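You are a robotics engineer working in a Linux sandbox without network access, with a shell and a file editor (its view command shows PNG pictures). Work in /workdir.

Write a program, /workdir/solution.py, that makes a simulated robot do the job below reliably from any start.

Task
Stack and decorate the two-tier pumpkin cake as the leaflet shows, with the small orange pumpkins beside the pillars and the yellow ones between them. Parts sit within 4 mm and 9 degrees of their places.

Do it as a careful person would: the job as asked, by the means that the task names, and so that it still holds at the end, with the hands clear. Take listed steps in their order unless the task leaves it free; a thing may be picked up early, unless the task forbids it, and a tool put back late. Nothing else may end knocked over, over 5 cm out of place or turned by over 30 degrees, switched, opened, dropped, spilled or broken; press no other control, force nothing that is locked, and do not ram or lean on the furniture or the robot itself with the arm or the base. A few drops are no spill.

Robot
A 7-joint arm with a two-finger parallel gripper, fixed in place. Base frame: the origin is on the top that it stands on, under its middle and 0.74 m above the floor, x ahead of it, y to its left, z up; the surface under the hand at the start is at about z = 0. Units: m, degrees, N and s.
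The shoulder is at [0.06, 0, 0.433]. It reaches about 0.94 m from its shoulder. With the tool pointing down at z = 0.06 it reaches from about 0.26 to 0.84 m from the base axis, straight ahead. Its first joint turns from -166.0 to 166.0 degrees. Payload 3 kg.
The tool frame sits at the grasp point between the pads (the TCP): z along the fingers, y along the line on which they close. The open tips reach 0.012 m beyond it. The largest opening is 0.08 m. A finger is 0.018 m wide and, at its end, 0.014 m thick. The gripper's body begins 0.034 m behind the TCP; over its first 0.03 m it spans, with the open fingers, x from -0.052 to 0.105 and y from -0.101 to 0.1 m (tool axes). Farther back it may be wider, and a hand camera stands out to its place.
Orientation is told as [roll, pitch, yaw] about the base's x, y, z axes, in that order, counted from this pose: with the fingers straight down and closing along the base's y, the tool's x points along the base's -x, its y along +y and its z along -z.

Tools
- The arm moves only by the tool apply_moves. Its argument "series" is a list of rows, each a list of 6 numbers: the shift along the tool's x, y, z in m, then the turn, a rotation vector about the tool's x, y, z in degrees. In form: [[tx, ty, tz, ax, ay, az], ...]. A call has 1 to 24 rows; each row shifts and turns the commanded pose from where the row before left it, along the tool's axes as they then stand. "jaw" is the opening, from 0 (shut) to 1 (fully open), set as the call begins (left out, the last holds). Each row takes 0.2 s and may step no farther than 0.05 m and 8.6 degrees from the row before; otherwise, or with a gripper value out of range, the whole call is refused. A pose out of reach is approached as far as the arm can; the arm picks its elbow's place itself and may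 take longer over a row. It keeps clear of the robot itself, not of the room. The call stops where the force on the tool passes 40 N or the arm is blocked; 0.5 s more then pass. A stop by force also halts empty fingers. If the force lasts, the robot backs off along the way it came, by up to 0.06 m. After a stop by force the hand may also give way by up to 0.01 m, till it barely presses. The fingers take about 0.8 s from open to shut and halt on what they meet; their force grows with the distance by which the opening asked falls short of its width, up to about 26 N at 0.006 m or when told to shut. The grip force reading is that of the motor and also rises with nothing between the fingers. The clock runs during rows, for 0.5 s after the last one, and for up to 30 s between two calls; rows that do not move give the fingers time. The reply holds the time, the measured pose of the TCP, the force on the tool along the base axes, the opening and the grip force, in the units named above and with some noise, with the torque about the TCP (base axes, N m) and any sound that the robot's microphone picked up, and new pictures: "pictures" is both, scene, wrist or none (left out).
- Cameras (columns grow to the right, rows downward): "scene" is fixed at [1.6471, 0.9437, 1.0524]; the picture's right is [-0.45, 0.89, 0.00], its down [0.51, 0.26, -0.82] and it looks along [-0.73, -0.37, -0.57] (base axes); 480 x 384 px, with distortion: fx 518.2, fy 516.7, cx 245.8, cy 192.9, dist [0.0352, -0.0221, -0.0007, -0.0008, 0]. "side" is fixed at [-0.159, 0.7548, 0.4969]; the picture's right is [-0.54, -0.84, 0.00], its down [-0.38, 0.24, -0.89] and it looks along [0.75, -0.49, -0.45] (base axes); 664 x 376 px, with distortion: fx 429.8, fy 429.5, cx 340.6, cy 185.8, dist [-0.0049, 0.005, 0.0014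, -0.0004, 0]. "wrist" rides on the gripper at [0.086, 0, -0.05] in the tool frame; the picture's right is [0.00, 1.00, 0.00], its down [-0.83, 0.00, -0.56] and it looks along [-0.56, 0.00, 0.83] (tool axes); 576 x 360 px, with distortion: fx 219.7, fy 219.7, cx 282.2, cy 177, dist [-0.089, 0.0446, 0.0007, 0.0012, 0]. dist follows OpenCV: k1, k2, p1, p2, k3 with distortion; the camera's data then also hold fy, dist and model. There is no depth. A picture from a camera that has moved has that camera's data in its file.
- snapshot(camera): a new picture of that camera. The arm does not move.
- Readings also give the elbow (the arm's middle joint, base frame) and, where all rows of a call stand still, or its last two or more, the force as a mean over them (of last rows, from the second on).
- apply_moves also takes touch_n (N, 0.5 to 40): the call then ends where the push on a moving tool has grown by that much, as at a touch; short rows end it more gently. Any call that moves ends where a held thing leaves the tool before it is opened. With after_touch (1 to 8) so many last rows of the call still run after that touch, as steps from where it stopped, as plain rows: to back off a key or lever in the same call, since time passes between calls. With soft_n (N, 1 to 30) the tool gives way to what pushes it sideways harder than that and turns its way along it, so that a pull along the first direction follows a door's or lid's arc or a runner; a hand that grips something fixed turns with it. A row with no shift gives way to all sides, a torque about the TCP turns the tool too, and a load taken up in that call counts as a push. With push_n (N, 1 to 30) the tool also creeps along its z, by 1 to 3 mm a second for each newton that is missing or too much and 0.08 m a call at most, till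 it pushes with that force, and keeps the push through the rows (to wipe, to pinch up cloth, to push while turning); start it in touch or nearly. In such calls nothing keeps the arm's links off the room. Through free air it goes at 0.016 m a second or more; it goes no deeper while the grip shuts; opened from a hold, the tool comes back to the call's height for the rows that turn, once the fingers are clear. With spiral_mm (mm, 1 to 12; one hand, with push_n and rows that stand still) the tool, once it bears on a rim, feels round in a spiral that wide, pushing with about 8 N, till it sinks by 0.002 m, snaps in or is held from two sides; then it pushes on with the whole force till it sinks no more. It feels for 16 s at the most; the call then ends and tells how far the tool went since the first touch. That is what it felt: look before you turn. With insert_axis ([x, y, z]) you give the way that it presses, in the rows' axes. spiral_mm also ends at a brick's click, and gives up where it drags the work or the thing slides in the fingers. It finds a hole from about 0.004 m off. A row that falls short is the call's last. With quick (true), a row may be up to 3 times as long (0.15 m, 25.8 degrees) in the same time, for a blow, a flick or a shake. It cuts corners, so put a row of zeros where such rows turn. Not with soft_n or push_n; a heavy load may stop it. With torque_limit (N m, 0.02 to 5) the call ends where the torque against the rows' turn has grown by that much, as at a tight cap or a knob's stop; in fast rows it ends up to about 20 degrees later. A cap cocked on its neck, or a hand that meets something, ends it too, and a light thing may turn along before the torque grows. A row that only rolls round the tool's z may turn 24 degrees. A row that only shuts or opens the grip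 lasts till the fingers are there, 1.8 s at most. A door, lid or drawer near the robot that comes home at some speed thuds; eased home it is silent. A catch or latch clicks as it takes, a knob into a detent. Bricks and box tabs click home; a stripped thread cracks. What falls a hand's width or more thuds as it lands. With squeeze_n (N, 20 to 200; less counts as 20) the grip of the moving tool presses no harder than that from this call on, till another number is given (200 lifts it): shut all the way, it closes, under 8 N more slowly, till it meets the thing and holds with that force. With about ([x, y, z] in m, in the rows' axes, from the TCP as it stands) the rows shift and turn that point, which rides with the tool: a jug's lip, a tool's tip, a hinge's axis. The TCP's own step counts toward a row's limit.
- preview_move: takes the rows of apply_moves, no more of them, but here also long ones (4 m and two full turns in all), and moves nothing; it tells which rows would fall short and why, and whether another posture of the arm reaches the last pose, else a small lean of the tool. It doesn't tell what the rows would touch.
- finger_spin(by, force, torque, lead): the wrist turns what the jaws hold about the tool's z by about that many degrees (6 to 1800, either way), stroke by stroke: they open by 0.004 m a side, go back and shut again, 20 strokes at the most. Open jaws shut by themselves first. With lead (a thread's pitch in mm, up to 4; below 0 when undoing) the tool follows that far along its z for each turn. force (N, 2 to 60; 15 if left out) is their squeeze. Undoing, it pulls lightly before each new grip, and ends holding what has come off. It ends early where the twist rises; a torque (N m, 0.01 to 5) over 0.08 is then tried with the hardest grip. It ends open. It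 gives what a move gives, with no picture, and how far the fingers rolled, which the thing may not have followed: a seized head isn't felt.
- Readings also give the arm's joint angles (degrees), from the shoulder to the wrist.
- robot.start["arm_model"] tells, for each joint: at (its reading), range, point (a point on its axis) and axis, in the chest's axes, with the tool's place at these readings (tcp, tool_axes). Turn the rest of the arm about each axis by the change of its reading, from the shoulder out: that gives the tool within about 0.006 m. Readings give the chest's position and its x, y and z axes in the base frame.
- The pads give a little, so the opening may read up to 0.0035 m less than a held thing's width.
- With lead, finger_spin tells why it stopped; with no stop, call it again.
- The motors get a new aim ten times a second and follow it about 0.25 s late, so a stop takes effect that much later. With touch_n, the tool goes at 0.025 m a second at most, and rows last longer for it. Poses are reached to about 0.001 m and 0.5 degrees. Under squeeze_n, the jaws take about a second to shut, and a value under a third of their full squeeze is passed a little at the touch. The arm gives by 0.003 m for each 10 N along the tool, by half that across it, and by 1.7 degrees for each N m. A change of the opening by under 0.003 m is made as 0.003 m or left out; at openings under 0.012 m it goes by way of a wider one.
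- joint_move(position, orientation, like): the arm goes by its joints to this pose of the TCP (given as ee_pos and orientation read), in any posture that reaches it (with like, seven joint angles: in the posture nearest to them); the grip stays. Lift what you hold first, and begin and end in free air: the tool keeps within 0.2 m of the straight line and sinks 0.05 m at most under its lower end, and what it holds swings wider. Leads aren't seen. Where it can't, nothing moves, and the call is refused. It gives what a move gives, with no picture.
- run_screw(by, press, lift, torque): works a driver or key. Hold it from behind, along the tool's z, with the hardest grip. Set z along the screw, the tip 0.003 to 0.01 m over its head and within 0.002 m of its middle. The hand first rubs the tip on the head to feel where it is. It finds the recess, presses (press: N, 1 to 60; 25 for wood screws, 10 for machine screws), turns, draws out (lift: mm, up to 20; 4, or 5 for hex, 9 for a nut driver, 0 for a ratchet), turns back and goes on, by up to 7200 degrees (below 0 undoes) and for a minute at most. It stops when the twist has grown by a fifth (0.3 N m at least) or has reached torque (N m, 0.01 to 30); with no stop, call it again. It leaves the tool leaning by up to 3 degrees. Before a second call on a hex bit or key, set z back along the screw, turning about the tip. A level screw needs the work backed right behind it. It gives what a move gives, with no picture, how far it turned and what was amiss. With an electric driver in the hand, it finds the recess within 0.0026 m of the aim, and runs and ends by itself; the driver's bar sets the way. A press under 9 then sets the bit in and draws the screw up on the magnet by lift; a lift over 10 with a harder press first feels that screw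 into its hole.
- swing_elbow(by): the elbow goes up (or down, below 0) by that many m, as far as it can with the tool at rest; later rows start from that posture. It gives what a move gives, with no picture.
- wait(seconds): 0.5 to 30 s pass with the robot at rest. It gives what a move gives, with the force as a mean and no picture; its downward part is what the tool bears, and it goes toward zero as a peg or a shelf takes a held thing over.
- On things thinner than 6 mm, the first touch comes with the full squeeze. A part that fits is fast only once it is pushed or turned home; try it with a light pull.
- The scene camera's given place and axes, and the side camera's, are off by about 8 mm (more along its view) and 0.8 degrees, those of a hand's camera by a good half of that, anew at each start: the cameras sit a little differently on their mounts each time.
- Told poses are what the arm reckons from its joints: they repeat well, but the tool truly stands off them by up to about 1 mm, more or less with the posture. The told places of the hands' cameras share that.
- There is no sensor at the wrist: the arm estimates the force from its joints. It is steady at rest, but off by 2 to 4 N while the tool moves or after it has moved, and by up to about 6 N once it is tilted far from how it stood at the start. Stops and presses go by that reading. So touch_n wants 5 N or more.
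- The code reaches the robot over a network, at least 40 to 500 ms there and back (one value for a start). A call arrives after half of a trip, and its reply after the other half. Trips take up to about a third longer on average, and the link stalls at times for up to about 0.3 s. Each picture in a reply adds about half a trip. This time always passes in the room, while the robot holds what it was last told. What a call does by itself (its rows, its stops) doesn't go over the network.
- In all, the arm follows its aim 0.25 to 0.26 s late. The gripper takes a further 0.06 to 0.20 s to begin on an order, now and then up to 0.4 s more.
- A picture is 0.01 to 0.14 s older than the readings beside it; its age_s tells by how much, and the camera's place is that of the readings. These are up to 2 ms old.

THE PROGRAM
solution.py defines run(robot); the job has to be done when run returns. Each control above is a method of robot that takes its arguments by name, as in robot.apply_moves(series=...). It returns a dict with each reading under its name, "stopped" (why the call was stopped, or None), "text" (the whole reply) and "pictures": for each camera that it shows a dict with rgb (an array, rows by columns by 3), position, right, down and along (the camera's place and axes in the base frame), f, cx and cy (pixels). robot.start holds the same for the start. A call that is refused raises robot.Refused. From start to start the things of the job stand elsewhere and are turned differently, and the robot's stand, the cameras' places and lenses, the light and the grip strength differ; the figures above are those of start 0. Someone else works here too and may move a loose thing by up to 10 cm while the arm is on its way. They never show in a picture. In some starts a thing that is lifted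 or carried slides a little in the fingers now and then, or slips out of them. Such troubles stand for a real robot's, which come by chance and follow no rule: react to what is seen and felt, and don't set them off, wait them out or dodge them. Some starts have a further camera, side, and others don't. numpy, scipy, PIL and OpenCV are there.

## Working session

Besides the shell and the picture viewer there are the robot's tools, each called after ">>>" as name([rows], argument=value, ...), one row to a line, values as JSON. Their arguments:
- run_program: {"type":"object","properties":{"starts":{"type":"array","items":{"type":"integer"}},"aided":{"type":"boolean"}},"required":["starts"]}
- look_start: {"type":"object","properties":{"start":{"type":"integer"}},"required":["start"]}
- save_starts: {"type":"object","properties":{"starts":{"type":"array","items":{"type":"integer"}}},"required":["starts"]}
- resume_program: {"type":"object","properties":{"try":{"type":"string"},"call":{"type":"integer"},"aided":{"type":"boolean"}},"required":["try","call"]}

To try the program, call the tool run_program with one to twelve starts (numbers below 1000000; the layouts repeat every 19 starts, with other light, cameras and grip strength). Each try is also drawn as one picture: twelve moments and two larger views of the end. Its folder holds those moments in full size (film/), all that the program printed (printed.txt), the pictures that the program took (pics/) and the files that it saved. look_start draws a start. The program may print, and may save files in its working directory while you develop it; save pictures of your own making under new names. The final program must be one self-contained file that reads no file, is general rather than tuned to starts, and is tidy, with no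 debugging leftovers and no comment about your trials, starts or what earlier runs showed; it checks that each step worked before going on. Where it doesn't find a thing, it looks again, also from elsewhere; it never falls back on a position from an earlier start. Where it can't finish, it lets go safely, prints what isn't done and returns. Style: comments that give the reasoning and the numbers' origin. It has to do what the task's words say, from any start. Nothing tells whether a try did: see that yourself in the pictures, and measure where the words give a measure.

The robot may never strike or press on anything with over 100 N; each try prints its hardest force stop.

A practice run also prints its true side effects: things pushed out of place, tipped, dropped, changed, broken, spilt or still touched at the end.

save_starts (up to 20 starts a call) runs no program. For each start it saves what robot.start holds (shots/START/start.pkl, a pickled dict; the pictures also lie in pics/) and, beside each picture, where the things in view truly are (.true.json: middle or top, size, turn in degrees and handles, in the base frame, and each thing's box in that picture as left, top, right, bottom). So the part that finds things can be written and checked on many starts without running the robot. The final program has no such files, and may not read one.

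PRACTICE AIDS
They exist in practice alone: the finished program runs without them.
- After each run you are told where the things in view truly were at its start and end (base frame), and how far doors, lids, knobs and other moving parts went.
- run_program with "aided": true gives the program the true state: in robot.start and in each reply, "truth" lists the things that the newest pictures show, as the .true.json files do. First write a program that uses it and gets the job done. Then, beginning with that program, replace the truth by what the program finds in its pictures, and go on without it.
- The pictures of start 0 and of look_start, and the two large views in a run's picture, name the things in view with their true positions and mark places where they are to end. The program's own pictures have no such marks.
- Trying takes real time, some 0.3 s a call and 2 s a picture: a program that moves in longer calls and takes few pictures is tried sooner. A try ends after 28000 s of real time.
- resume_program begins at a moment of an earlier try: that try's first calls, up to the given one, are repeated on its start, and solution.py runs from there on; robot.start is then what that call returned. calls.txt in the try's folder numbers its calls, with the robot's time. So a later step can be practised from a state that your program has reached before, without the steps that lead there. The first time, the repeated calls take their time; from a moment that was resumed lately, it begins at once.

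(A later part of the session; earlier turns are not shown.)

View /workdir/runs/065_start0/film.png

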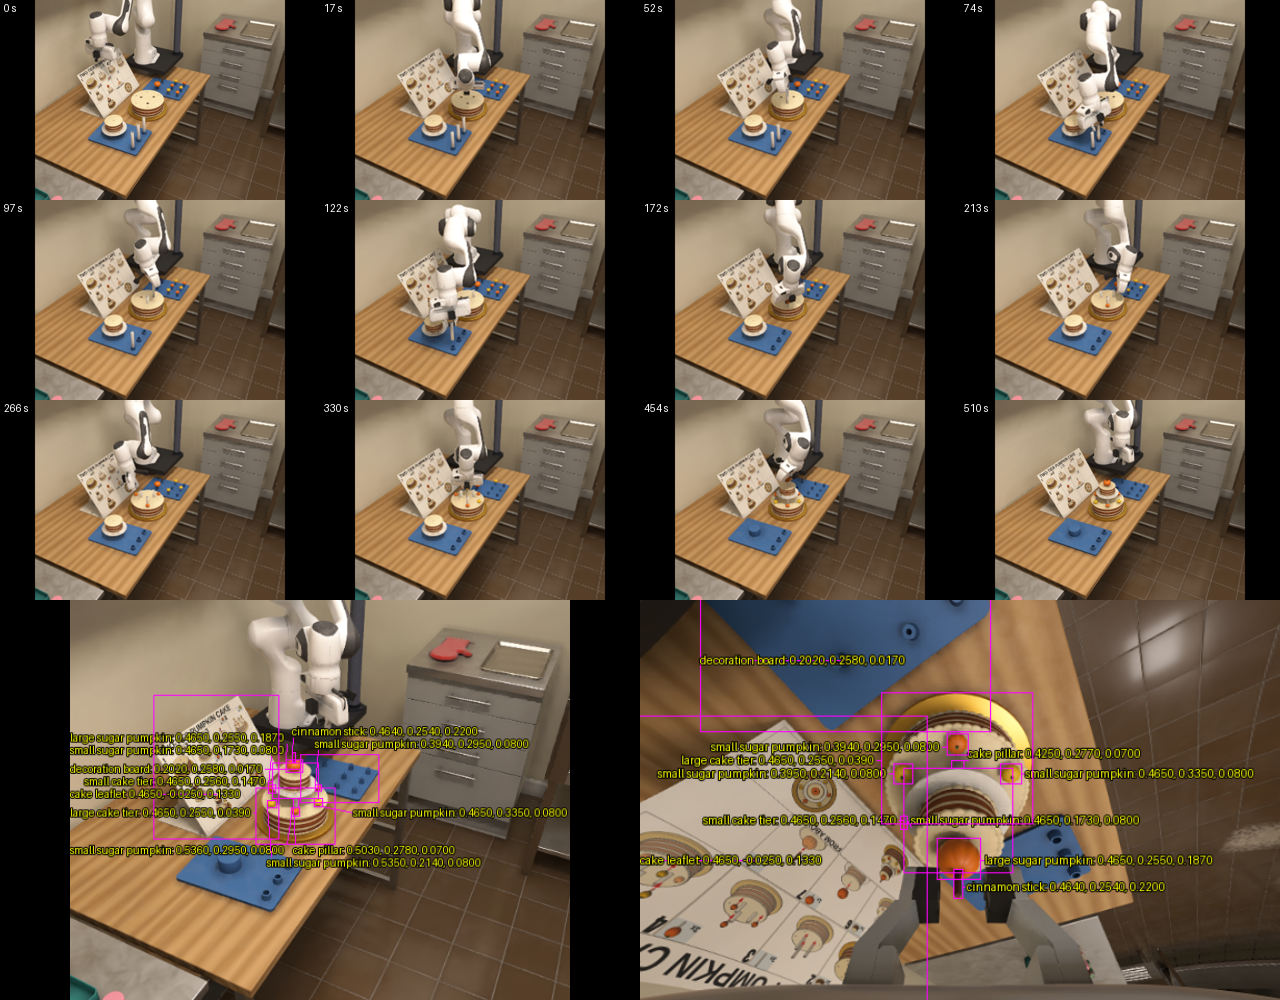

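```bash
cd /workdir; head -40 runs/065_start0/printed.txt | cut -c1-170; du -sh runs/065_start0; df -h . | tail -1
```

```text
pick pillar [ 28  42   1 100  17  26 -46] w 0.0151 0.0151 26.1 None ([-0.2, -0.2, -0.2], 0) t 39.5
 set [  30   16    0  133   29   32 -105] None w 0.0151 ([-0.0, 0.5, 0.2], 0)
   over ([-0.1, 0.7, 0.1], 0)
   probe 0 0 ['0.1/0.4', '0.5/0.3', '0.7/0.2', '0.4/0.3', '0.7/0.1']
   sunk None [ 1.   0.4 -0.3] -64.3
   done (array([0. , 0.5]), [0.012, 0.127], 0) t 65.8
pick pillar [ 25  53   0  78  17  40 -63] w 0.0148 0.0148 26.3 None ([-0.1, -0.1, 0.4], 0) t 80.3
 set [  35    9    0  141   25   36 -127] None w 0.0148 ([-1.1, 0.3, -0.3], 0)
   over ([-0.6, 0.2, 0.7], 0)
   probe 0 0 ['0.6/-0.0', '0.3/-0.3', '0.4/-0.5', '0.1/-0.6', '-0.2/-0.2']
   sunk None [ 0.  -0.5 -0.7] -65.2
   done (array([-1. , -0.5]), [0.012, 0.127], 0) t 106.3
pick pillar [ 25  64   0  59   7  43 -25] w 0.0155 0.0155 26.1 None ([-0.1, -0.6, 0.1], 0) t 122.3
 set [  25    8    0  144   29   33 -120] None w 0.0155 ([-0.1, 1.0, 0.4], 0)
   over ([-0.5, 0.1, -0.2], 0)
   probe 0 0 ['0.1/-0.0', '0.8/-0.4', '0.4/-0.9', '1.2/-0.8', '0.2/-0.4']
   sunk None [1.2 0.8 1.2] -65.2
   done (array([-1., -0.]), [0.012, 0.127], 0) t 148.3
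pick orange pumpkin [ 64  26  -1 140 -30  25 -28] w 0.0241 0.0241 25.8 None ([-0.3, 0.6, -0.1], 1) t 164.5
 set [ 33  34   0 113  -9  47 -20] None w 0.0241 ([-0.5, -0.3, -0.0], 1)
   over ([-0.7, -0.7, -0.5], 1)
   probe 0 0 ['0.3/0.5', '0.1/0.1', '0.8/0.3', '0.7/0.0', '0.5/0.6']
   sunk None [-0.2  0.2  0.2] -19.1
   done (array([ 0.9, -0.5]), [0.058, 0.102], 0) t 189.3
pick orange pumpkin [ 66  19  -1 155 -52  18 -18] w 0.0241 0.0241 25.9 None ([0.2, 0.4, 0.4], 1) t 206.1
 set [ 43  19   0 142 -35  26 -46] None w 0.0241 ([0.3, 0.4, -0.3], 1)
   over ([-0.0, 0.6, 0.6], 1)
   probe 0 0 ['0.2/-0.2', '0.0/0.1', '-0.2/0.5', '0.2/0.4', '0.2/-0.1']
   sunk None [-0.1 -0.9  0.4] -18.7
   done (array([-0.9, -0.5]), [0.058, 0.102], 0) t 227.8
pick orange pumpkin [ 79  23   0 146  -6  26  -5] w 0.0241 0.0241 25.7 None ([0.7, -0.0, -0.1], 1) t 241.6
 set [ 23  18   0 143  38  25  48] None w 0.0241 ([-0.6, -0.8, -0.3], 2)
   over ([-0.7, -0.5, -0.3], 2)
   probe 0 0 ['0.3/0.4', '0.1/0.7', '0.7/-0.1', '0.6/0.2', '0.7/0.1']
   sunk None [ 0.7 -0.1  0.3] -18.9
   done (array([ 0., -1.]), [0.058, 0.102], 0) t 263.5
pick yellow pumpkin [ 69  25   0 142   5  28   4] w 0.0241 0.0241 25.9 None ([0.6, -0.6, 0.5], 0) t 280.4
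 set [ 41  30   0 121 -10  43 -20] None w 0.0241 ([1.0, -0.3, 0.3], 0)
   over ([0.9, -0.3, 0.5], 0)
   probe 0 0 ['0.5/0.5', '0.5/0.1', '0.5/-0.3', '0.7/-0.3', '1.1/0.2']
57M	runs/065_start0
/dev/vda        252G  2.5G   79G   4% /
```

>>> run_program(starts=[1,2,3,4,5,6,7,8,9,10,11,12], aided=true)

```text
start 1: the program ran to its end; ended at 463 s after 337 calls; force stops 0; side effects: none; picture: runs/066_start1/film.png
truly, at the start (base frame, m): cake pillar middle [0.724, -0.263, 0.07], turned 140.0 degrees; cake pillar middle [0.773, -0.305, 0.07], turned 140.0 degrees; cake pillar middle [0.823, -0.348, 0.07], turned 140.0 degrees; small sugar pumpkin middle [0.424, 0.072, 0.036], turned 138.0 degrees; small sugar pumpkin middle [0.376, 0.116, 0.036], turned 138.0 degrees; small sugar pumpkin middle [0.332, 0.068, 0.036], turned 138.0 degrees; small sugar pumpkin middle [0.38, 0.024, 0.036], turned 138.0 degrees; small sugar pumpkin middle [0.328, 0.16, 0.036], turned 138.0 degrees; small sugar pumpkin middle [0.284, 0.112, 0.036], turned 138.0 degrees; small cake tier middle [0.676, -0.42, 0.073], turned 140.0 degrees; large sugar pumpkin middle [0.297, -0.029, 0.041], turned 138.0 degrees; cinnamon stick middle [0.235, 0.028, 0.032], turned 138.0 degrees; large cake tier middle [0.474, -0.184, 0.039], turned 135.0 degrees; cake leaflet middle [0.275, -0.379, 0.133], turned 134.0 degrees; decoration board middle [0.302, 0.035, 0.017], turned 138.0 degrees
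truly, at the end (base frame, m): cake pillar middle [0.518, -0.195, 0.07], turned -176.0 degrees; cake pillar middle [0.462, -0.141, 0.07], turned -151.0 degrees; cake pillar middle [0.443, -0.216, 0.07], turned -149.0 degrees; small sugar pumpkin middle [0.552, -0.205, 0.08], turned 113.0 degrees; small sugar pumpkin middle [0.532, -0.127, 0.08], turned 123.0 degrees; small sugar pumpkin middle [0.416, -0.241, 0.08], turned -66.0 degrees; small sugar pumpkin middle [0.396, -0.163, 0.08], turned 107.0 degrees; small sugar pumpkin middle [0.453, -0.106, 0.08], turned 103.0 degrees; small sugar pumpkin middle [0.495, -0.262, 0.08], turned 117.0 degrees; small cake tier middle [0.475, -0.184, 0.147], turned 135.0 degrees; large sugar pumpkin middle [0.476, -0.184, 0.186], turned 167.0 degrees; cinnamon stick middle [0.35, 0.006, 0.015], turned -102.0 degrees; decoration board middle [0.302, 0.035, 0.017], turned 138.0 degrees; large cake tier middle [0.474, -0.184, 0.039], turned 135.0 degrees; cake leaflet middle [0.275, -0.379, 0.133], turned 134.0 degrees
 -0.42, 0.073] 140.0 -> [0.672, -0.433, 0.211] 140.0 15 t 386.6
   held [-0.7 -5.8 49.1] 140.0 15 0.0423 8.2 None
   CHANGE small cake tier [0.672, -0.433, 0.211] 140.0 -> [0.473, -0.188, 0.222] 135.0 16 t 389.8
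   held [-0.5 -6.8 48.4] 135.0 16 0.0423 8.5 None
   CHANGE small cake tier [0.473, -0.188, 0.222] 135.0 -> [0.472, -0.192, 0.17] 135.0 16 t 392.4
   held [-0.2 -6.7 48.8] 135.0 16 0.0423 9.0 None
    [-1.7 -0.8 -4.9]
   CHANGE small cake tier [0.472, -0.192, 0.17] 135.0 -> [0.475, -0.184, 0.147] 135.0 0 t 403.2
   done [  1.   0. 147.] 135.0 0
   CHANGE large sugar pumpkin [0.297, -0.029, 0.041] 138.0 -> [0.297, -0.029, 0.113] 138.0 0 t 422.1
pick large pumpkin [ -5  21   0 152  -4  42  -1] w 0.0434 0.0434 29.8 None ([-0.2, -0.2, -0.2], 0) t 422.1
   CHANGE large sugar pumpkin [0.297, -0.029, 0.113] 138.0 -> [0.475, -0.183, 0.246] 167.0 0 t 426.6
 set [-15  13   0 128 -26  67 -29] None w 0.0434 ([-0.7, 0.5, -0.8], 0)
   CHANGE large sugar pumpkin [0.475, -0.183, 0.246] 167.0 -> [0.476, -0.183, 0.217] 167.0 0 t 430.6
   over ([-0.1, 0.3, -0.9], 0)
   probe 0 0 ['0.3/0.5', '1.4/0.6', '0.1/0.2', '0.4/-0.3', '0.4/0.2']
   sunk None [1.5 0.4 0.5] -18.6
   CHANGE large sugar pumpkin [0.476, -0.183, 0.217] 167.0 -> [0.476, -0.184, 0.186] 167.0 0 t 443.9
   done (array([1., 0.]), [0.159, 0.213], 0) t 443.9
   CHANGE cinnamon stick [0.235, 0.029, 0.032] 137.0 -> [0.267, 0.032, 0.087] 137.0 0 t 458.4
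pick cinnamon stick [  8  23   0 157   2  40   0] w 0.0056 0.0056 30.0 None ([0.3, 0.5, 0.2], 0) t 458.4
   CHANGE cinnamon stick [0.267, 0.032, 0.087] 137.0 -> [0.35, 0.006, 0.015] -102.0 90 t 463.2
 set [-11  14   0 125 -31  72 -32] the held thing left the tool; the commanded pose is now the measured one w 0.0 ([-153.3, 7.0, 197.1], 90)
TROUBLE lost
[('cake pillar', [0.518, -0.195, 0.07], 0), ('cake pillar', [0.462, -0.141, 0.07], 1), ('cake pillar', [0.443, -0.216, 0.07], 0), ('small sugar pumpkin', [0.552, -0.205, 0.08], 0), ('small sugar pumpkin', [0.532, -0.127, 0.08], 0), ('small sugar pumpkin', [0.416, -0.241, 0.08], 0), ('small sugar pumpkin', [0.396, -0.163, 0.08], 0), ('small sugar pumpkin', [0.453, -0.106, 0.08], 0), ('small sugar pumpkin', [0.495, -0.262, 0.08], 0), ('small cake tier', [0.475, -0.184, 0.147], 0), ('large sugar pumpkin', [0.476, -0.184, 0.186], 0), ('cinnamon stick', [0.35, 0.006, 0.015], 90), ('decoration board', [0.302, 0.035, 0.017], 0), ('large cake tier', [0.474, -0.184, 0.039], 0), ('cake leaflet', [0.275, -0.379, 0.133], 0)]

start 2: the program ran to its end; ended at 512 s after 356 calls; force stops 0; side effects: none; picture: runs/066_start2/film.png
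truly, at the start (base frame, m): cake pillar middle [0.682, 0.393, 0.07], turned 175.0 degrees; cake pillar middle [0.747, 0.386, 0.07], turned 175.0 degrees; cake pillar middle [0.812, 0.38, 0.07], turned 175.0 degrees; small sugar pumpkin middle [0.234, 0.394, 0.036], turned -177.0 degrees; small sugar pumpkin middle [0.169, 0.39, 0.036], turned -177.0 degrees; small sugar pumpkin middle [0.173, 0.325, 0.036], turned -177.0 degrees; small sugar pumpkin middle [0.238, 0.329, 0.036], turned -177.0 degrees; small sugar pumpkin middle [0.104, 0.386, 0.036], turned -177.0 degrees; small sugar pumpkin middle [0.108, 0.322, 0.036], turned -177.0 degrees; small cake tier middle [0.733, 0.237, 0.073], turned 175.0 degrees; large sugar pumpkin middle [0.218, 0.233, 0.041], turned -177.0 degrees; cinnamon stick middle [0.134, 0.228, 0.032], turned -177.0 degrees; cake leaflet middle [0.403, -0.033, 0.133], turned 173.0 degrees; large cake tier middle [0.465, 0.255, 0.039], turned -180.0 degrees
truly, at the end (base frame, m): cake pillar middle [0.503, 0.278, 0.07], turned -76.0 degrees; cake pillar middle [0.426, 0.278, 0.07], turned -120.0 degrees; cake pillar middle [0.464, 0.21, 0.07], turned -95.0 degrees; small sugar pumpkin middle [0.535, 0.296, 0.08], turned 123.0 degrees; small sugar pumpkin middle [0.465, 0.337, 0.08], turned -167.0 degrees; small sugar pumpkin middle [0.395, 0.296, 0.08], turned 169.0 degrees; small sugar pumpkin middle [0.394, 0.215, 0.08], turned 153.0 degrees; small sugar pumpkin middle [0.465, 0.174, 0.08], turned 34.0 degrees; small sugar pumpkin middle [0.536, 0.214, 0.08], turned 34.0 degrees; small cake tier middle [0.465, 0.256, 0.147], turned 180.0 degrees; large sugar pumpkin middle [0.465, 0.256, 0.187], turned -157.0 degrees; cinnamon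 stick middle [0.465, 0.256, 0.22], turned -177.0 degrees; large cake tier middle [0.465, 0.255, 0.039], turned 180.0 degrees; decoration board middle [0.176, 0.28, 0.017], turned -177.0 degrees; cake leaflet middle [0.403, -0.033, 0.133], turned 173.0 degrees
3], 0) t 352.2
 set [ 23  29   0 122   8  43  16] None w 0.0238 ([-0.3, 0.6, 2.6], 0)
   over ([-0.3, 0.1, 3.1], 0)
   probe 0 0 ['-0.5/-0.2', '-0.3/-0.6', '1.5/-0.0', '0.5/-0.4', '0.6/-0.3']
   sunk None [ 1.3 -1.   0.9] -18.9
   done (array([ 0.9, -0.5]), [0.058, 0.102], 0) t 379.0
tier 111.0 [  37   60    0   68  -54   81 -141] None
   None [ 1.  -3.1  1.5]
   shut 0.0428 7.7
   CHANGE small cake tier [0.733, 0.237, 0.073] 175.0 -> [0.738, 0.224, 0.211] 175.0 15 t 409.9
   held [-0.1 -6.1 49.5] 175.0 15 0.0428 7.8 None
   CHANGE small cake tier [0.738, 0.224, 0.211] 175.0 -> [0.467, 0.25, 0.223] -180.0 16 t 413.3
   held [-0.6 -5.9 49.6] -180.0 16 0.0428 8.0 None
   CHANGE small cake tier [0.467, 0.25, 0.223] -180.0 -> [0.468, 0.248, 0.171] -180.0 16 t 416.1
   held [-0.6 -6.4 49.5] -180.0 16 0.0428 8.0 None
    [ 2.  -3.5 -0.7]
   CHANGE small cake tier [0.468, 0.248, 0.171] -180.0 -> [0.465, 0.256, 0.147] 180.0 0 t 427.3
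   done [  0.   1. 147.] 180.0 0
   CHANGE large sugar pumpkin [0.218, 0.233, 0.041] -176.0 -> [0.218, 0.233, 0.113] -176.0 0 t 445.4
pick large pumpkin [ 57  19   0 153  -3  33  -1] w 0.0425 0.0425 37.0 None ([-0.3, -0.2, -0.2], 0) t 445.4
   CHANGE large sugar pumpkin [0.218, 0.233, 0.113] -176.0 -> [0.465, 0.256, 0.246] -157.0 0 t 451.2
 set [ 38  13   0 127 -19  60 -30] None w 0.0425 ([-0.4, 0.2, -0.2], 0)
   CHANGE large sugar pumpkin [0.465, 0.256, 0.246] -157.0 -> [0.465, 0.256, 0.216] -157.0 0 t 453.8
   over ([-0.3, 0.1, 0.2], 0)
   probe 0 0 ['1.1/-0.4', '0.4/-0.4', '-0.1/0.0', '1.2/-0.1', '0.3/0.4']
   sunk None [ 1.7 -2.2 -0.3] -18.8
   CHANGE large sugar pumpkin [0.465, 0.256, 0.216] -157.0 -> [0.465, 0.256, 0.187] -157.0 0 t 467.7
   done (array([0., 0.]), [0.16, 0.214], 0) t 467.7
   CHANGE cinnamon stick [0.134, 0.228, 0.032] -177.0 -> [0.134, 0.26, 0.087] -177.0 0 t 483.2
pick cinnamon stick [ 78  26   0 147 -11  47  -2] w 0.0044 0.0041 36.8 None ([-0.4, -0.0, 0.2], 0) t 483.2
   CHANGE cinnamon stick [0.134, 0.26, 0.087] -177.0 -> [0.465, 0.275, 0.264] -177.0 0 t 490.6
 set [ 44  19   0 118 -28  76 -31] None w 0.0041 ([-0.7, -0.1, 0.4], 0)
   CHANGE cinnamon stick [0.465, 0.275, 0.264] -177.0 -> [0.465, 0.256, 0.242] -177.0 0 t 493.2
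   over ([0.1, 0.3, 0.2], 0)
   probe 0 0 ['-0.9/-0.0', '-1.6/-0.0', '-1.1/-0.2', '-1.1/-0.1', '-1.2/0.2']
   sunk None [ 2.2 -2.2 -1. ] -13.0
   CHANGE cinnamon stick [0.465, 0.256, 0.242] -177.0 -> [0.465, 0.256, 0.22] -177.0 0 t 507.1
   done (array([0., 0.]), [0.2, 0.24], 0) t 507.1

start 3: the program ran to its end; ended at 463 s after 352 calls; force stops 0; side effects: none; picture: runs/066_start3/film.png
truly, at the start (base frame, m): cake pillar middle [0.659, 0.374, 0.07], turned -175.0 degrees; cake pillar middle [0.724, 0.38, 0.07], turned -175.0 degrees; cake pillar middle [0.789, 0.385, 0.07], turned -175.0 degrees; small sugar pumpkin middle [0.244, 0.382, 0.036], turned -170.0 degrees; small sugar pumpkin middle [0.18, 0.371, 0.036], turned -170.0 degrees; small sugar pumpkin middle [0.191, 0.307, 0.036], turned -170.0 degrees; small sugar pumpkin middle [0.255, 0.318, 0.036], turned -170.0 degrees; small sugar pumpkin middle [0.116, 0.36, 0.036], turned -170.0 degrees; small sugar pumpkin middle [0.127, 0.296, 0.036], turned -170.0 degrees; small cake tier middle [0.736, 0.23, 0.073], turned -175.0 degrees; large sugar pumpkin middle [0.247, 0.22, 0.041], turned -170.0 degrees; cinnamon stick middle [0.164, 0.206, 0.032], turned -170.0 degrees; large cake tier middle [0.465, 0.255, 0.039], turned -180.0 degrees; cake leaflet middle [0.487, -0.025, 0.133], turned -176.0 degrees; tier board middle [0.733, 0.265, 0.026], turned -175.0 degrees; decoration board middle [0.199, 0.263, 0.017], turned -170.0 degrees
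truly, at the end (base frame, m): cake pillar middle [0.504, 0.277, 0.07], turned 164.0 degrees; cake pillar middle [0.426, 0.278, 0.07], turned -57.0 degrees; cake pillar middle [0.465, 0.21, 0.07], turned -105.0 degrees; small sugar pumpkin middle [0.535, 0.295, 0.08], turned 130.0 degrees; small sugar pumpkin middle [0.465, 0.336, 0.08], turned -165.0 degrees; small sugar pumpkin middle [0.395, 0.295, 0.08], turned 175.0 degrees; small sugar pumpkin middle [0.396, 0.214, 0.08], turned 159.0 degrees; small sugar pumpkin middle [0.464, 0.174, 0.08], turned 40.0 degrees; small sugar pumpkin middle [0.535, 0.214, 0.08], turned 137.0 degrees; small cake tier middle [0.464, 0.256, 0.147], turned 180.0 degrees; large sugar pumpkin middle [0.464, 0.256, 0.187], turned -146.0 degrees; cinnamon stick middle [0.464, 0.256, 0.22], turned 145.0 degrees; large cake tier middle [0.465, 0.255, 0.039], turned 180.0 degrees; decoration board middle [0.199, 0.263, 0.017], turned -170.0 degrees; cake leaflet middle [0.487, -0.025, 0.133], turned -176.0 degrees
-0.0], 0)
   over ([0.3, -0.8, -0.2], 0)
   probe 0 0 ['0.1/0.1', '-0.4/0.3', '0.0/0.2', '-1.1/-0.0', '-1.1/0.1']
   sunk None [-1.2  3.  -1.7] -18.2
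   done (array([-0.1, -0.5]), [0.058, 0.102], 0) t 343.9
tier 121.0 [  36   52    0   82  -62   70 -140] None
   None [ 1.1  1.1 -0.6]
   shut 0.0424 8.5
   CHANGE small cake tier [0.736, 0.23, 0.073] -175.0 -> [0.742, 0.22, 0.21] -175.0 15 t 371.1
   held [-0.  -7.1 47.5] -175.0 15 0.0424 8.6 None
   CHANGE small cake tier [0.742, 0.22, 0.21] -175.0 -> [0.468, 0.251, 0.222] -180.0 16 t 373.8
   held [ 0.6 -6.6 47.1] -180.0 16 0.0424 8.1 None
   CHANGE small cake tier [0.468, 0.251, 0.222] -180.0 -> [0.468, 0.248, 0.17] -180.0 16 t 376.3
   held [ 0.6 -6.2 46.8] -180.0 16 0.0424 8.2 None
    [-0.1  0.3 -3.5]
   CHANGE small cake tier [0.468, 0.248, 0.17] -180.0 -> [0.465, 0.256, 0.147] 180.0 0 t 386.8
   done [  0.   1. 147.] 180.0 0
   CHANGE large sugar pumpkin [0.248, 0.22, 0.041] -170.0 -> [0.247, 0.22, 0.113] -170.0 0 t 404.5
pick large pumpkin [ 51  20   0 152  -7  33  -2] w 0.0428 0.0428 43.4 None ([-0.1, 0.1, -0.5], 0) t 404.5
   CHANGE large sugar pumpkin [0.247, 0.22, 0.113] -170.0 -> [0.466, 0.256, 0.245] -150.0 0 t 408.7
 set [ 38  13   0 127 -19  60 -30] None w 0.0428 ([-0.4, -0.8, 0.2], 0)
   CHANGE large sugar pumpkin [0.466, 0.256, 0.245] -150.0 -> [0.465, 0.257, 0.216] -150.0 0 t 412.6
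   over ([-0.7, -0.0, -0.6], 0)
   probe 0 0 ['0.1/0.3', '0.7/-0.3', '0.3/0.0', '0.1/-0.1', '1.3/0.1']
   sunk None [0.1 2.5 2.8] -19.1
   CHANGE large sugar pumpkin [0.465, 0.257, 0.216] -150.0 -> [0.464, 0.256, 0.187] -146.0 0 t 425.5
   done (array([0., 0.]), [0.16, 0.214], 0) t 425.5
   CHANGE cinnamon stick [0.164, 0.206, 0.032] -170.0 -> [0.163, 0.206, 0.032] -176.0 2 t 436.6
   CHANGE cinnamon stick [0.163, 0.206, 0.032] -176.0 -> [0.195, 0.205, 0.087] -176.0 2 t 439.7
pick cinnamon stick [ 44  24   0 155  43  41   1] w 0.0044 0.0044 43.3 None ([0.7, -0.7, 0.9], 2) t 439.7
   CHANGE cinnamon stick [0.195, 0.205, 0.087] -176.0 -> [0.478, 0.244, 0.264] 145.0 2 t 444.7
 set [ 19  14   0 125  36  69  37] None w 0.0044 ([0.4, -0.2, 1.4], 2)
   CHANGE cinnamon stick [0.478, 0.244, 0.264] 145.0 -> [0.463, 0.257, 0.242] 145.0 2 t 447.8
   over ([1.0, 0.1, 0.7], 2)
   probe 0 0 ['0.4/-0.0', '0.6/0.1', '1.2/-0.2', '1.3/-0.2', '2.0/-0.5']
   sunk None [-1.4  1.7  1.6] -13.2
   CHANGE cinnamon stick [0.463, 0.257, 0.242] 145.0 -> [0.464, 0.256, 0.22] 145.0 0 t 460.7
   done (array([0., 0.]), [0.2, 0.24], 0) t 460.7

start 4: the program ran to its end; ended at 530 s after 339 calls; force stops 0; side effects: cake stalk broken; cake stalk is still touched; picture: runs/066_start4/film.png
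truly, at the start (base frame, m): cake pillar middle [0.699, 0.398, 0.07], turned 180.0 degrees; cake pillar middle [0.764, 0.398, 0.07], turned 180.0 degrees; cake pillar middle [0.829, 0.397, 0.07], turned 180.0 degrees; small sugar pumpkin middle [0.262, 0.381, 0.036], turned 177.0 degrees; small sugar pumpkin middle [0.197, 0.384, 0.036], turned 177.0 degrees; small sugar pumpkin middle [0.194, 0.319, 0.036], turned 177.0 degrees; small sugar pumpkin middle [0.259, 0.316, 0.036], turned 177.0 degrees; small sugar pumpkin middle [0.132, 0.387, 0.036], turned 177.0 degrees; small sugar pumpkin middle [0.129, 0.322, 0.036], turned 177.0 degrees; small cake tier middle [0.763, 0.248, 0.073], turned 180.0 degrees; large sugar pumpkin middle [0.23, 0.223, 0.041], turned 177.0 degrees; cinnamon stick middle [0.145, 0.227, 0.032], turned 177.0 degrees; large cake tier middle [0.465, 0.255, 0.039], turned -180.0 degrees; decoration board middle [0.192, 0.274, 0.017], turned 177.0 degrees
truly, at the end (base frame, m): cake pillar middle [0.503, 0.278, 0.07], turned -69.0 degrees; cake pillar middle [0.426, 0.277, 0.07], turned -103.0 degrees; cake pillar middle [0.464, 0.21, 0.07], turned -118.0 degrees; small sugar pumpkin middle [0.534, 0.295, 0.08], turned 117.0 degrees; small sugar pumpkin middle [0.465, 0.336, 0.08], turned -172.0 degrees; small sugar pumpkin middle [0.394, 0.296, 0.08], turned 177.0 degrees; small sugar pumpkin middle [0.395, 0.215, 0.08], turned 148.0 degrees; small sugar pumpkin middle [0.465, 0.174, 0.08], turned 27.0 degrees; small sugar pumpkin middle [0.535, 0.215, 0.08], turned 43.0 degrees; small cake tier middle [0.465, 0.256, 0.147], turned 180.0 degrees; large sugar pumpkin middle [0.465, 0.256, 0.186], turned -162.0 degrees; cinnamon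 stick middle [0.464, 0.275, 0.264], turned -177.0 degrees; large cake tier middle [0.465, 0.255, 0.039], turned 180.0 degrees; cake leaflet middle [0.504, -0.032, 0.133], turned 176.0 degrees; decoration board middle [0.192, 0.274, 0.017], turned 177.0 degrees; tier board middle [0.763, 0.283, 0.026], turned 180.0 degrees
0429 7.5
   CHANGE small cake tier [0.763, 0.248, 0.073] 180.0 -> [0.769, 0.236, 0.209] -180.0 15 t 439.6
   held [-0.1 -7.6 48.9] -180.0 15 0.0429 7.4 None
   CHANGE small cake tier [0.769, 0.236, 0.209] -180.0 -> [0.468, 0.25, 0.222] -180.0 16 t 443.4
   held [ 0.5 -6.9 49. ] -180.0 16 0.0429 7.5 None
   CHANGE small cake tier [0.468, 0.25, 0.222] -180.0 -> [0.468, 0.248, 0.17] -180.0 16 t 446.5
   held [ 0.1 -6.8 48.9] -180.0 16 0.0429 7.6 None
    [ 0.7  0.1 -3.7]
   CHANGE small cake tier [0.468, 0.248, 0.17] -180.0 -> [0.465, 0.256, 0.147] 180.0 0 t 458.6
   done [  0.   1. 147.] 180.0 0
   CHANGE large sugar pumpkin [0.229, 0.223, 0.041] 177.0 -> [0.23, 0.223, 0.113] 177.0 0 t 478.1
pick large pumpkin [ 54  19   0 153  -5  33  -2] w 0.0425 0.0425 43.2 None ([0.5, 0.2, -0.4], 0) t 478.1
   CHANGE large sugar pumpkin [0.23, 0.223, 0.113] 177.0 -> [0.465, 0.256, 0.246] -163.0 0 t 485.4
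 set [ 38  13   0 127 -19  60 -30] None w 0.0425 ([-0.5, 0.2, 0.2], 0)
   CHANGE large sugar pumpkin [0.465, 0.256, 0.246] -163.0 -> [0.465, 0.256, 0.216] -163.0 0 t 490.3
   over ([-0.3, 0.5, -0.1], 0)
   probe 0 0 ['0.1/-0.0', '-0.1/-0.1', '-0.4/0.3', '-0.6/0.2', '0.2/0.4']
   sunk None [ 1.  -0.5  0.8] -19.4
   CHANGE large sugar pumpkin [0.465, 0.256, 0.216] -163.0 -> [0.465, 0.256, 0.186] -162.0 0 t 505.7
   done (array([0., 0.]), [0.159, 0.213], 0) t 505.7
   CHANGE cinnamon stick [0.145, 0.226, 0.032] 177.0 -> [0.148, 0.258, 0.087] 177.0 0 t 522.1
pick cinnamon stick [ 74  27   0 146  -8  47  -2] w 0.0039 0.0035 43.0 None ([0.2, 0.2, 0.4], 0) t 522.1
   CHANGE cinnamon stick [0.148, 0.258, 0.087] 177.0 -> [0.464, 0.275, 0.264] -177.0 0 t 529.1
 set [ 44  19   0 118 -28  76 -31] None w 0.0035 ([-0.6, 1.1, 0.2], 0)
TROUBLE lost
[('cake pillar', [0.503, 0.278, 0.07], 0), ('cake pillar', [0.426, 0.277, 0.07], 0), ('cake pillar', [0.464, 0.21, 0.07], 0), ('small sugar pumpkin', [0.534, 0.295, 0.08], 0), ('small sugar pumpkin', [0.465, 0.336, 0.08], 0), ('small sugar pumpkin', [0.394, 0.296, 0.08], 0), ('small sugar pumpkin', [0.395, 0.215, 0.08], 0), ('small sugar pumpkin', [0.465, 0.174, 0.08], 0), ('small sugar pumpkin', [0.535, 0.215, 0.08], 0), ('small cake tier', [0.465, 0.256, 0.147], 0), ('large sugar pumpkin', [0.465, 0.256, 0.186], 0), ('cinnamon stick', [0.464, 0.275, 0.264], 0), ('large cake tier', [0.465, 0.255, 0.039], 0), ('cake leaflet', [0.504, -0.032, 0.133], 0), ('decoration board', [0.192, 0.274, 0.017], 0), ('tier board', [0.763, 0.283, 0.026], 0)]

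start 5: the program ran to its end; ended at 541 s after 360 calls; force stops 0; side effects: none; picture: runs/066_start5/film.png
truly, at the start (base frame, m): cake pillar middle [0.706, 0.359, 0.07], turned -179.0 degrees; cake pillar middle [0.771, 0.36, 0.07], turned -179.0 degrees; cake pillar middle [0.836, 0.362, 0.07], turned -179.0 degrees; small sugar pumpkin middle [0.221, 0.42, 0.036], turned -168.0 degrees; small sugar pumpkin middle [0.157, 0.407, 0.036], turned -168.0 degrees; small sugar pumpkin middle [0.17, 0.343, 0.036], turned -168.0 degrees; small sugar pumpkin middle [0.234, 0.356, 0.036], turned -168.0 degrees; small sugar pumpkin middle [0.093, 0.394, 0.036], turned -168.0 degrees; small sugar pumpkin middle [0.106, 0.33, 0.036], turned -168.0 degrees; small cake tier middle [0.775, 0.211, 0.073], turned -179.0 degrees; large sugar pumpkin middle [0.228, 0.258, 0.041], turned -168.0 degrees; cinnamon stick middle [0.145, 0.241, 0.032], turned -168.0 degrees; decoration board middle [0.179, 0.299, 0.017], turned -168.0 degrees; large cake tier middle [0.465, 0.255, 0.039], turned 180.0 degrees
truly, at the end (base frame, m): cake pillar middle [0.504, 0.278, 0.07], turned -129.0 degrees; cake pillar middle [0.426, 0.278, 0.07], turned -104.0 degrees; cake pillar middle [0.465, 0.21, 0.07], turned -118.0 degrees; small sugar pumpkin middle [0.535, 0.296, 0.08], turned 117.0 degrees; small sugar pumpkin middle [0.465, 0.335, 0.08], turned -159.0 degrees; small sugar pumpkin middle [0.396, 0.295, 0.08], turned -123.0 degrees; small sugar pumpkin middle [0.395, 0.215, 0.08], turned 161.0 degrees; small sugar pumpkin middle [0.464, 0.174, 0.08], turned 42.0 degrees; small sugar pumpkin middle [0.535, 0.215, 0.08], turned 176.0 degrees;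 small cake tier middle [0.464, 0.254, 0.148], turned 180.0 degrees; large sugar pumpkin middle [0.465, 0.254, 0.187], turned -178.0 degrees; cinnamon stick middle [0.465, 0.254, 0.22], turned -149.0 degrees; large cake tier middle [0.465, 0.255, 0.039], turned 180.0 degrees; decoration board middle [0.179, 0.299, 0.017], turned -168.0 degrees; cake leaflet middle [0.494, -0.033, 0.133], turned 177.0 degrees
.2, -0.2], 0) t 374.2
 set [ 23  29   0 122   8  43  16] None w 0.0242 ([0.4, -0.8, -0.1], 0)
   over ([0.1, -1.0, -0.6], 0)
   probe 0 0 ['0.0/-0.0', '-0.3/-0.0', '-0.7/-0.0', '-0.5/-0.2', '0.0/0.3']
   sunk None [ 0.  -0.6 -0.8] -18.0
   done (array([-0.1,  0.5]), [0.058, 0.102], 0) t 400.8
tier 183.0 [  17   38    1  106 -146   22 -114] None
   None [ 1.2  0.1 -1.3]
   shut 0.0437 8.3
   CHANGE small cake tier [0.775, 0.211, 0.073] -179.0 -> [0.788, 0.211, 0.211] -179.0 15 t 432.5
   held [-0.8 -6.1 48.5] -179.0 15 0.0437 8.0 None
   CHANGE small cake tier [0.788, 0.211, 0.211] -179.0 -> [0.473, 0.256, 0.22] -179.0 20 t 436.0
   held [-0.1 -8.6 51.7] -179.0 20 0.0437 8.2 None
   CHANGE small cake tier [0.473, 0.256, 0.22] -179.0 -> [0.473, 0.256, 0.168] 180.0 20 t 439.3
   held [ 0.5 -9.3 52.3] 180.0 20 0.0437 8.3 None
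    [1.2 0.1 0.4]
   CHANGE small cake tier [0.473, 0.256, 0.168] 180.0 -> [0.464, 0.254, 0.148] -180.0 0 t 451.2
   done [ -1.  -1. 148.] -180.0 0
   CHANGE large sugar pumpkin [0.228, 0.258, 0.041] -168.0 -> [0.229, 0.257, 0.113] -168.0 0 t 470.1
pick large pumpkin [ 62  20   0 150 -21  33  -8] w 0.0429 0.0429 21.2 None ([1.0, -0.8, 0.2], 0) t 470.1
   CHANGE large sugar pumpkin [0.229, 0.257, 0.113] -168.0 -> [0.464, 0.253, 0.247] -178.0 0 t 475.3
 set [ 38  13   0 128 -19  60 -30] None w 0.0429 ([1.2, -0.3, -0.2], 0)
   CHANGE large sugar pumpkin [0.464, 0.253, 0.247] -178.0 -> [0.464, 0.253, 0.217] -178.0 0 t 479.9
   over ([1.4, -0.4, -0.4], 0)
   probe 0 0 ['0.2/-0.1', '-0.4/-0.1', '0.2/0.2', '0.2/-0.2', '-0.3/0.3']
   sunk None [-0.2  0.9 -0.5] -18.8
   CHANGE large sugar pumpkin [0.464, 0.253, 0.217] -178.0 -> [0.465, 0.254, 0.187] -178.0 0 t 495.0
   done (array([1., 0.]), [0.16, 0.214], 0) t 495.0
   CHANGE cinnamon stick [0.145, 0.24, 0.032] -169.0 -> [0.161, 0.268, 0.087] -169.0 0 t 510.9
pick cinnamon stick [ 67  28   0 143   6  49   1] w 0.007 0.007 21.2 None ([0.2, -0.4, 0.6], 0) t 510.9
   CHANGE cinnamon stick [0.161, 0.268, 0.087] -169.0 -> [0.469, 0.272, 0.265] -149.0 0 t 516.8
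 set [ 43  21   0 114 -23  80 -26] None w 0.007 ([0.5, -0.7, 0.2], 0)
   CHANGE cinnamon stick [0.469, 0.272, 0.265] -149.0 -> [0.465, 0.253, 0.242] -149.0 0 t 521.5
   over ([0.8, -0.3, 1.0], 0)
   probe 0 0 ['0.3/-0.3', '0.8/0.1', '1.3/-0.1', '0.9/-0.2', '1.3/0.1']
   sunk None [-0.4 -0.2  0.5] -12.7
   CHANGE cinnamon stick [0.465, 0.253, 0.242] -149.0 -> [0.465, 0.254, 0.22] -149.0 0 t 536.6
   done (array([0., 0.]), [0.2, 0.24], 0) t 536.6

start 6: the program ran to its end; ended at 532 s after 354 calls; force stops 0; side effects: cake stalk broken; picture: runs/066_start6/film.png
truly, at the start (base frame, m): cake pillar middle [0.676, 0.378, 0.07], turned -177.0 degrees; cake pillar middle [0.741, 0.381, 0.07], turned -177.0 degrees; cake pillar middle [0.805, 0.385, 0.07], turned -177.0 degrees; small sugar pumpkin middle [0.255, 0.394, 0.036], turned -174.0 degrees; small sugar pumpkin middle [0.19, 0.387, 0.036], turned -174.0 degrees; small sugar pumpkin middle [0.197, 0.322, 0.036], turned -174.0 degrees; small sugar pumpkin middle [0.262, 0.33, 0.036], turned -174.0 degrees; small sugar pumpkin middle [0.126, 0.38, 0.036], turned -174.0 degrees; small sugar pumpkin middle [0.133, 0.315, 0.036], turned -174.0 degrees; small cake tier middle [0.749, 0.232, 0.073], turned -177.0 degrees; large sugar pumpkin middle [0.248, 0.232, 0.041], turned -174.0 degrees; cinnamon stick middle [0.163, 0.223, 0.032], turned -174.0 degrees; cake leaflet middle [0.462, -0.028, 0.133], turned 179.0 degrees; large cake tier middle [0.465, 0.255, 0.039], turned -180.0 degrees
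truly, at the end (base frame, m): cake pillar middle [0.503, 0.277, 0.07], turned 163.0 degrees; cake pillar middle [0.426, 0.277, 0.07], turned -58.0 degrees; cake pillar middle [0.464, 0.21, 0.07], turned -102.0 degrees; small sugar pumpkin middle [0.536, 0.296, 0.08], turned 127.0 degrees; small sugar pumpkin middle [0.465, 0.336, 0.08], turned -164.0 degrees; small sugar pumpkin middle [0.394, 0.296, 0.08], turned -176.0 degrees; small sugar pumpkin middle [0.395, 0.214, 0.08], turned 156.0 degrees; small sugar pumpkin middle [0.466, 0.174, 0.08], turned 36.0 degrees; small sugar pumpkin middle [0.535, 0.214, 0.08], turned 52.0 degrees; small cake tier middle [0.465, 0.255, 0.147], turned 179.0 degrees; large sugar pumpkin middle [0.466, 0.255, 0.187], turned -154.0 degrees; cinnamon stick middle [0.466, 0.255, 0.22], turned 135.0 degrees; large cake tier middle [0.465, 0.255, 0.039], turned -180.0 degrees; decoration board middle [0.203, 0.278, 0.017], turned -174.0 degrees; cake leaflet middle [0.462, -0.028, 0.133], turned 179.0 degrees
.8
 set [ 23  29   0 122   8  43  16] None w 0.0239 ([-0.7, -0.5, -0.4], 0)
   over ([-0.1, -0.4, -0.2], 0)
   probe 0 0 ['-2.0/0.1', '-0.4/-0.4', '0.1/-0.0', '-0.8/-0.2', '-0.1/-0.2']
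   sunk None [-0.2  0.2 -0.9] -18.9
   done (array([-0.1, -0.5]), [0.058, 0.102], 0) t 395.5
tier 119.0 [  35   55    0   76  -60   73 -142] None
   None [ 0.4  0.6 -2.5]
   shut 0.0426 8.3
   CHANGE small cake tier [0.749, 0.232, 0.073] -177.0 -> [0.756, 0.219, 0.211] -176.0 15 t 426.8
   held [ 0.  -5.8 50.7] -176.0 15 0.0426 8.7 None
   CHANGE small cake tier [0.756, 0.219, 0.211] -176.0 -> [0.467, 0.25, 0.223] -180.0 16 t 430.1
   held [-0.1 -6.2 50.4] -180.0 16 0.0426 8.7 None
   CHANGE small cake tier [0.467, 0.25, 0.223] -180.0 -> [0.468, 0.248, 0.17] -180.0 16 t 433.1
   held [-0.3 -7.  49.8] -180.0 16 0.0426 7.7 None
    [ 1.1  0.  -2.8]
   CHANGE small cake tier [0.468, 0.248, 0.17] -180.0 -> [0.465, 0.255, 0.147] 179.0 0 t 444.8
   done [  0.   0. 147.] 179.0 0
   CHANGE large sugar pumpkin [0.248, 0.232, 0.041] -174.0 -> [0.249, 0.233, 0.113] -174.0 0 t 463.6
pick large pumpkin [ 52  20   0 150  -6  34  -2] w 0.0429 0.0429 38.3 None ([-0.9, -0.2, -1.0], 0) t 463.6
   CHANGE large sugar pumpkin [0.249, 0.233, 0.113] -174.0 -> [0.465, 0.255, 0.246] -153.0 0 t 469.0
 set [ 38  13   0 127 -19  60 -30] None w 0.0429 ([-0.1, -0.2, -0.1], 0)
   CHANGE large sugar pumpkin [0.465, 0.255, 0.246] -153.0 -> [0.466, 0.255, 0.216] -153.0 0 t 473.6
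   over ([-0.3, 0.0, -0.3], 0)
   probe 0 0 ['-1.3/-0.5', '-0.7/-0.2', '-1.3/-0.7', '-1.8/-0.4', '-1.7/-0.1']
   sunk None [-0.3 -0.9 -1. ] -19.1
   CHANGE large sugar pumpkin [0.466, 0.255, 0.216] -153.0 -> [0.466, 0.255, 0.187] -154.0 0 t 488.4
   done (array([1., 0.]), [0.16, 0.214], 0) t 488.4
   CHANGE cinnamon stick [0.164, 0.222, 0.032] -175.0 -> [0.193, 0.236, 0.087] -175.0 0 t 504.6
pick cinnamon stick [ 52  26   0 149  25  45   4] w 0.0044 0.0042 37.8 None ([-0.7, -0.3, -0.3], 0) t 504.6
   CHANGE cinnamon stick [0.193, 0.236, 0.087] -175.0 -> [0.484, 0.245, 0.265] 131.0 1 t 511.3
 set [ 19  17   0 120  31  74  33] None w 0.0042 ([-0.5, 0.4, -0.9], 1)
   CHANGE cinnamon stick [0.484, 0.245, 0.265] 131.0 -> [0.466, 0.254, 0.242] 131.0 1 t 514.1
   over ([-0.4, -0.6, -0.3], 1)
   probe 0 0 ['-0.5/0.8', '-0.9/0.3', '-0.7/0.5', '-0.4/0.1', '-0.4/0.7']
   sunk None [-0.6 -1.1 -1.9] -12.8
   CHANGE cinnamon stick [0.466, 0.254, 0.242] 131.0 -> [0.466, 0.255, 0.22] 135.0 0 t 528.7
   done (array([0., 0.]), [0.2, 0.24], 0) t 528.7

start 7: the program ran to its end; ended at 483 s after 353 calls; force stops 0; side effects: none; picture: runs/066_start7/film.png
truly, at the start (base frame, m): cake pillar middle [0.664, 0.368, 0.07], turned -169.0 degrees; cake pillar middle [0.728, 0.381, 0.07], turned -169.0 degrees; cake pillar middle [0.791, 0.394, 0.07], turned -169.0 degrees; small sugar pumpkin middle [0.207, 0.406, 0.036], turned -164.0 degrees; small sugar pumpkin middle [0.145, 0.388, 0.036], turned -164.0 degrees; small sugar pumpkin middle [0.163, 0.326, 0.036], turned -164.0 degrees; small sugar pumpkin middle [0.226, 0.344, 0.036], turned -164.0 degrees; small sugar pumpkin middle [0.083, 0.37, 0.036], turned -164.0 degrees; small sugar pumpkin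 middle [0.101, 0.307, 0.036], turned -164.0 degrees; small cake tier middle [0.757, 0.234, 0.073], turned -169.0 degrees; large sugar pumpkin middle [0.228, 0.246, 0.041], turned -164.0 degrees; cinnamon stick middle [0.147, 0.222, 0.032], turned -164.0 degrees; cake leaflet middle [0.436, -0.031, 0.133], turned -174.0 degrees; large cake tier middle [0.465, 0.255, 0.039], turned -180.0 degrees
truly, at the end (base frame, m): cake pillar middle [0.505, 0.278, 0.07], turned 172.0 degrees; cake pillar middle [0.426, 0.277, 0.07], turned -48.0 degrees; cake pillar middle [0.465, 0.21, 0.07], turned -98.0 degrees; small sugar pumpkin middle [0.535, 0.296, 0.08], turned 121.0 degrees; small sugar pumpkin middle [0.465, 0.336, 0.08], turned -158.0 degrees; small sugar pumpkin middle [0.395, 0.295, 0.08], turned -179.0 degrees; small sugar pumpkin middle [0.395, 0.215, 0.08], turned 152.0 degrees; small sugar pumpkin middle [0.465, 0.174, 0.08], turned 31.0 degrees; small sugar pumpkin middle [0.536, 0.215, 0.08], turned 131.0 degrees; small cake tier middle [0.466, 0.256, 0.148], turned 180.0 degrees; large sugar pumpkin middle [0.466, 0.256, 0.188], turned -158.0 degrees; cinnamon stick middle [0.466, 0.256, 0.221], turned -146.0 degrees; large cake tier middle [0.465, 0.255, 0.039], turned -180.0 degrees; decoration board middle [0.176, 0.282, 0.017], turned -164.0 degrees; cake leaflet middle [0.436, -0.031, 0.133], turned -174.0 degrees
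], 0) t 333.4
 set [ 23  32   0 115   6  54   9] None w 0.024 ([0.2, 0.4, -0.7], 0)
   over ([-0.5, -0.2, -0.4], 0)
   probe 0 0 ['0.1/-0.7', '-0.1/-0.4', '-0.3/-0.4', '-0.3/-0.8', '-0.5/-0.1']
   sunk None [ 0.5  0.4 -0.8] -18.3
   done (array([0.9, 0.5]), [0.058, 0.102], 0) t 356.9
tier 127.0 [  34   51    0   83  -66   65 -142] None
   None [ 1.6 -1.  -0.5]
   shut 0.0436 8.8
   CHANGE small cake tier [0.757, 0.234, 0.073] -169.0 -> [0.765, 0.222, 0.21] -168.0 15 t 384.6
   held [-0.6 -7.2 49.7] -168.0 15 0.0436 9.2 None
   CHANGE small cake tier [0.765, 0.222, 0.21] -168.0 -> [0.468, 0.25, 0.223] -180.0 16 t 387.4
   held [-0.4 -6.5 49.7] -180.0 16 0.0436 8.4 None
   CHANGE small cake tier [0.468, 0.25, 0.223] -180.0 -> [0.467, 0.248, 0.17] -180.0 16 t 390.0
   held [-0.6 -7.4 49.7] -180.0 16 0.0436 9.4 None
    [ 2.7 -0.9 -1.7]
   CHANGE small cake tier [0.467, 0.248, 0.17] -180.0 -> [0.466, 0.256, 0.148] 180.0 0 t 400.9
   done [  1.   1. 148.] 180.0 0
   CHANGE large sugar pumpkin [0.228, 0.246, 0.041] -163.0 -> [0.228, 0.246, 0.113] -163.0 1 t 418.1
pick large pumpkin [ 59  20   0 151 -12  34  -5] w 0.0426 0.0426 25.9 None ([-0.2, -0.1, 0.5], 1) t 418.1
   CHANGE large sugar pumpkin [0.228, 0.246, 0.113] -163.0 -> [0.466, 0.256, 0.246] -158.0 1 t 423.7
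 set [ 38  13   0 127 -19  60 -30] None w 0.0426 ([-0.4, -0.1, 0.0], 1)
   CHANGE large sugar pumpkin [0.466, 0.256, 0.246] -158.0 -> [0.466, 0.256, 0.216] -158.0 1 t 426.1
   over ([-0.2, -0.1, 0.1], 1)
   probe 0 0 ['0.1/0.4', '0.3/0.4', '0.6/0.1', '1.0/0.5', '1.3/0.3']
   sunk None [ 0.1 -1.4  1.9] -18.6
   CHANGE large sugar pumpkin [0.466, 0.256, 0.216] -158.0 -> [0.466, 0.256, 0.188] -159.0 0 t 439.4
   done (array([0., 0.]), [0.161, 0.215], 0) t 439.4
   CHANGE cinnamon stick [0.147, 0.222, 0.032] -164.0 -> [0.157, 0.253, 0.088] -164.0 0 t 454.1
pick cinnamon stick [ 70  27   0 146  -2  47   0] w 0.0052 0.0052 26.5 None ([-0.4, -0.0, -0.8], 0) t 454.1
   CHANGE cinnamon stick [0.157, 0.253, 0.088] -164.0 -> [0.466, 0.275, 0.266] -146.0 0 t 461.2
 set [ 44  19   0 117 -28  76 -31] None w 0.0052 ([-0.3, 0.1, 0.2], 0)
   CHANGE cinnamon stick [0.466, 0.275, 0.266] -146.0 -> [0.466, 0.256, 0.243] -146.0 0 t 465.2
   over ([-0.4, 0.1, 0.3], 0)
   probe 0 0 ['0.2/-0.3', '0.4/-0.3', '0.4/-0.2', '1.0/-0.1', '0.5/-0.0']
   sunk None [ 0.9  0.  -0.4] -12.5
   CHANGE cinnamon stick [0.466, 0.256, 0.243] -146.0 -> [0.466, 0.256, 0.221] -146.0 0 t 478.4
   done (array([0., 0.]), [0.201, 0.241], 0) t 478.4

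start 8: the program ran to its end; ended at 532 s after 352 calls; force stops 0; side effects: none; picture: runs/066_start8/film.png
truly, at the start (base frame, m): cake pillar middle [0.686, 0.39, 0.07], turned 174.0 degrees; cake pillar middle [0.75, 0.383, 0.07], turned 174.0 degrees; cake pillar middle [0.815, 0.376, 0.07], turned 174.0 degrees; small sugar pumpkin middle [0.258, 0.399, 0.036], turned 172.0 degrees; small sugar pumpkin middle [0.194, 0.408, 0.036], turned 172.0 degrees; small sugar pumpkin middle [0.185, 0.343, 0.036], turned 172.0 degrees; small sugar pumpkin middle [0.249, 0.334, 0.036], turned 172.0 degrees; small sugar pumpkin middle [0.13, 0.416, 0.036], turned 172.0 degrees; small sugar pumpkin middle [0.121, 0.352, 0.036], turned 172.0 degrees; small cake tier middle [0.734, 0.234, 0.073], turned 174.0 degrees; large sugar pumpkin middle [0.212, 0.244, 0.041], turned 172.0 degrees; cinnamon stick middle [0.128, 0.255, 0.032], turned 172.0 degrees; large cake tier middle [0.465, 0.255, 0.039], turned -180.0 degrees; decoration board middle [0.179, 0.299, 0.017], turned 172.0 degrees
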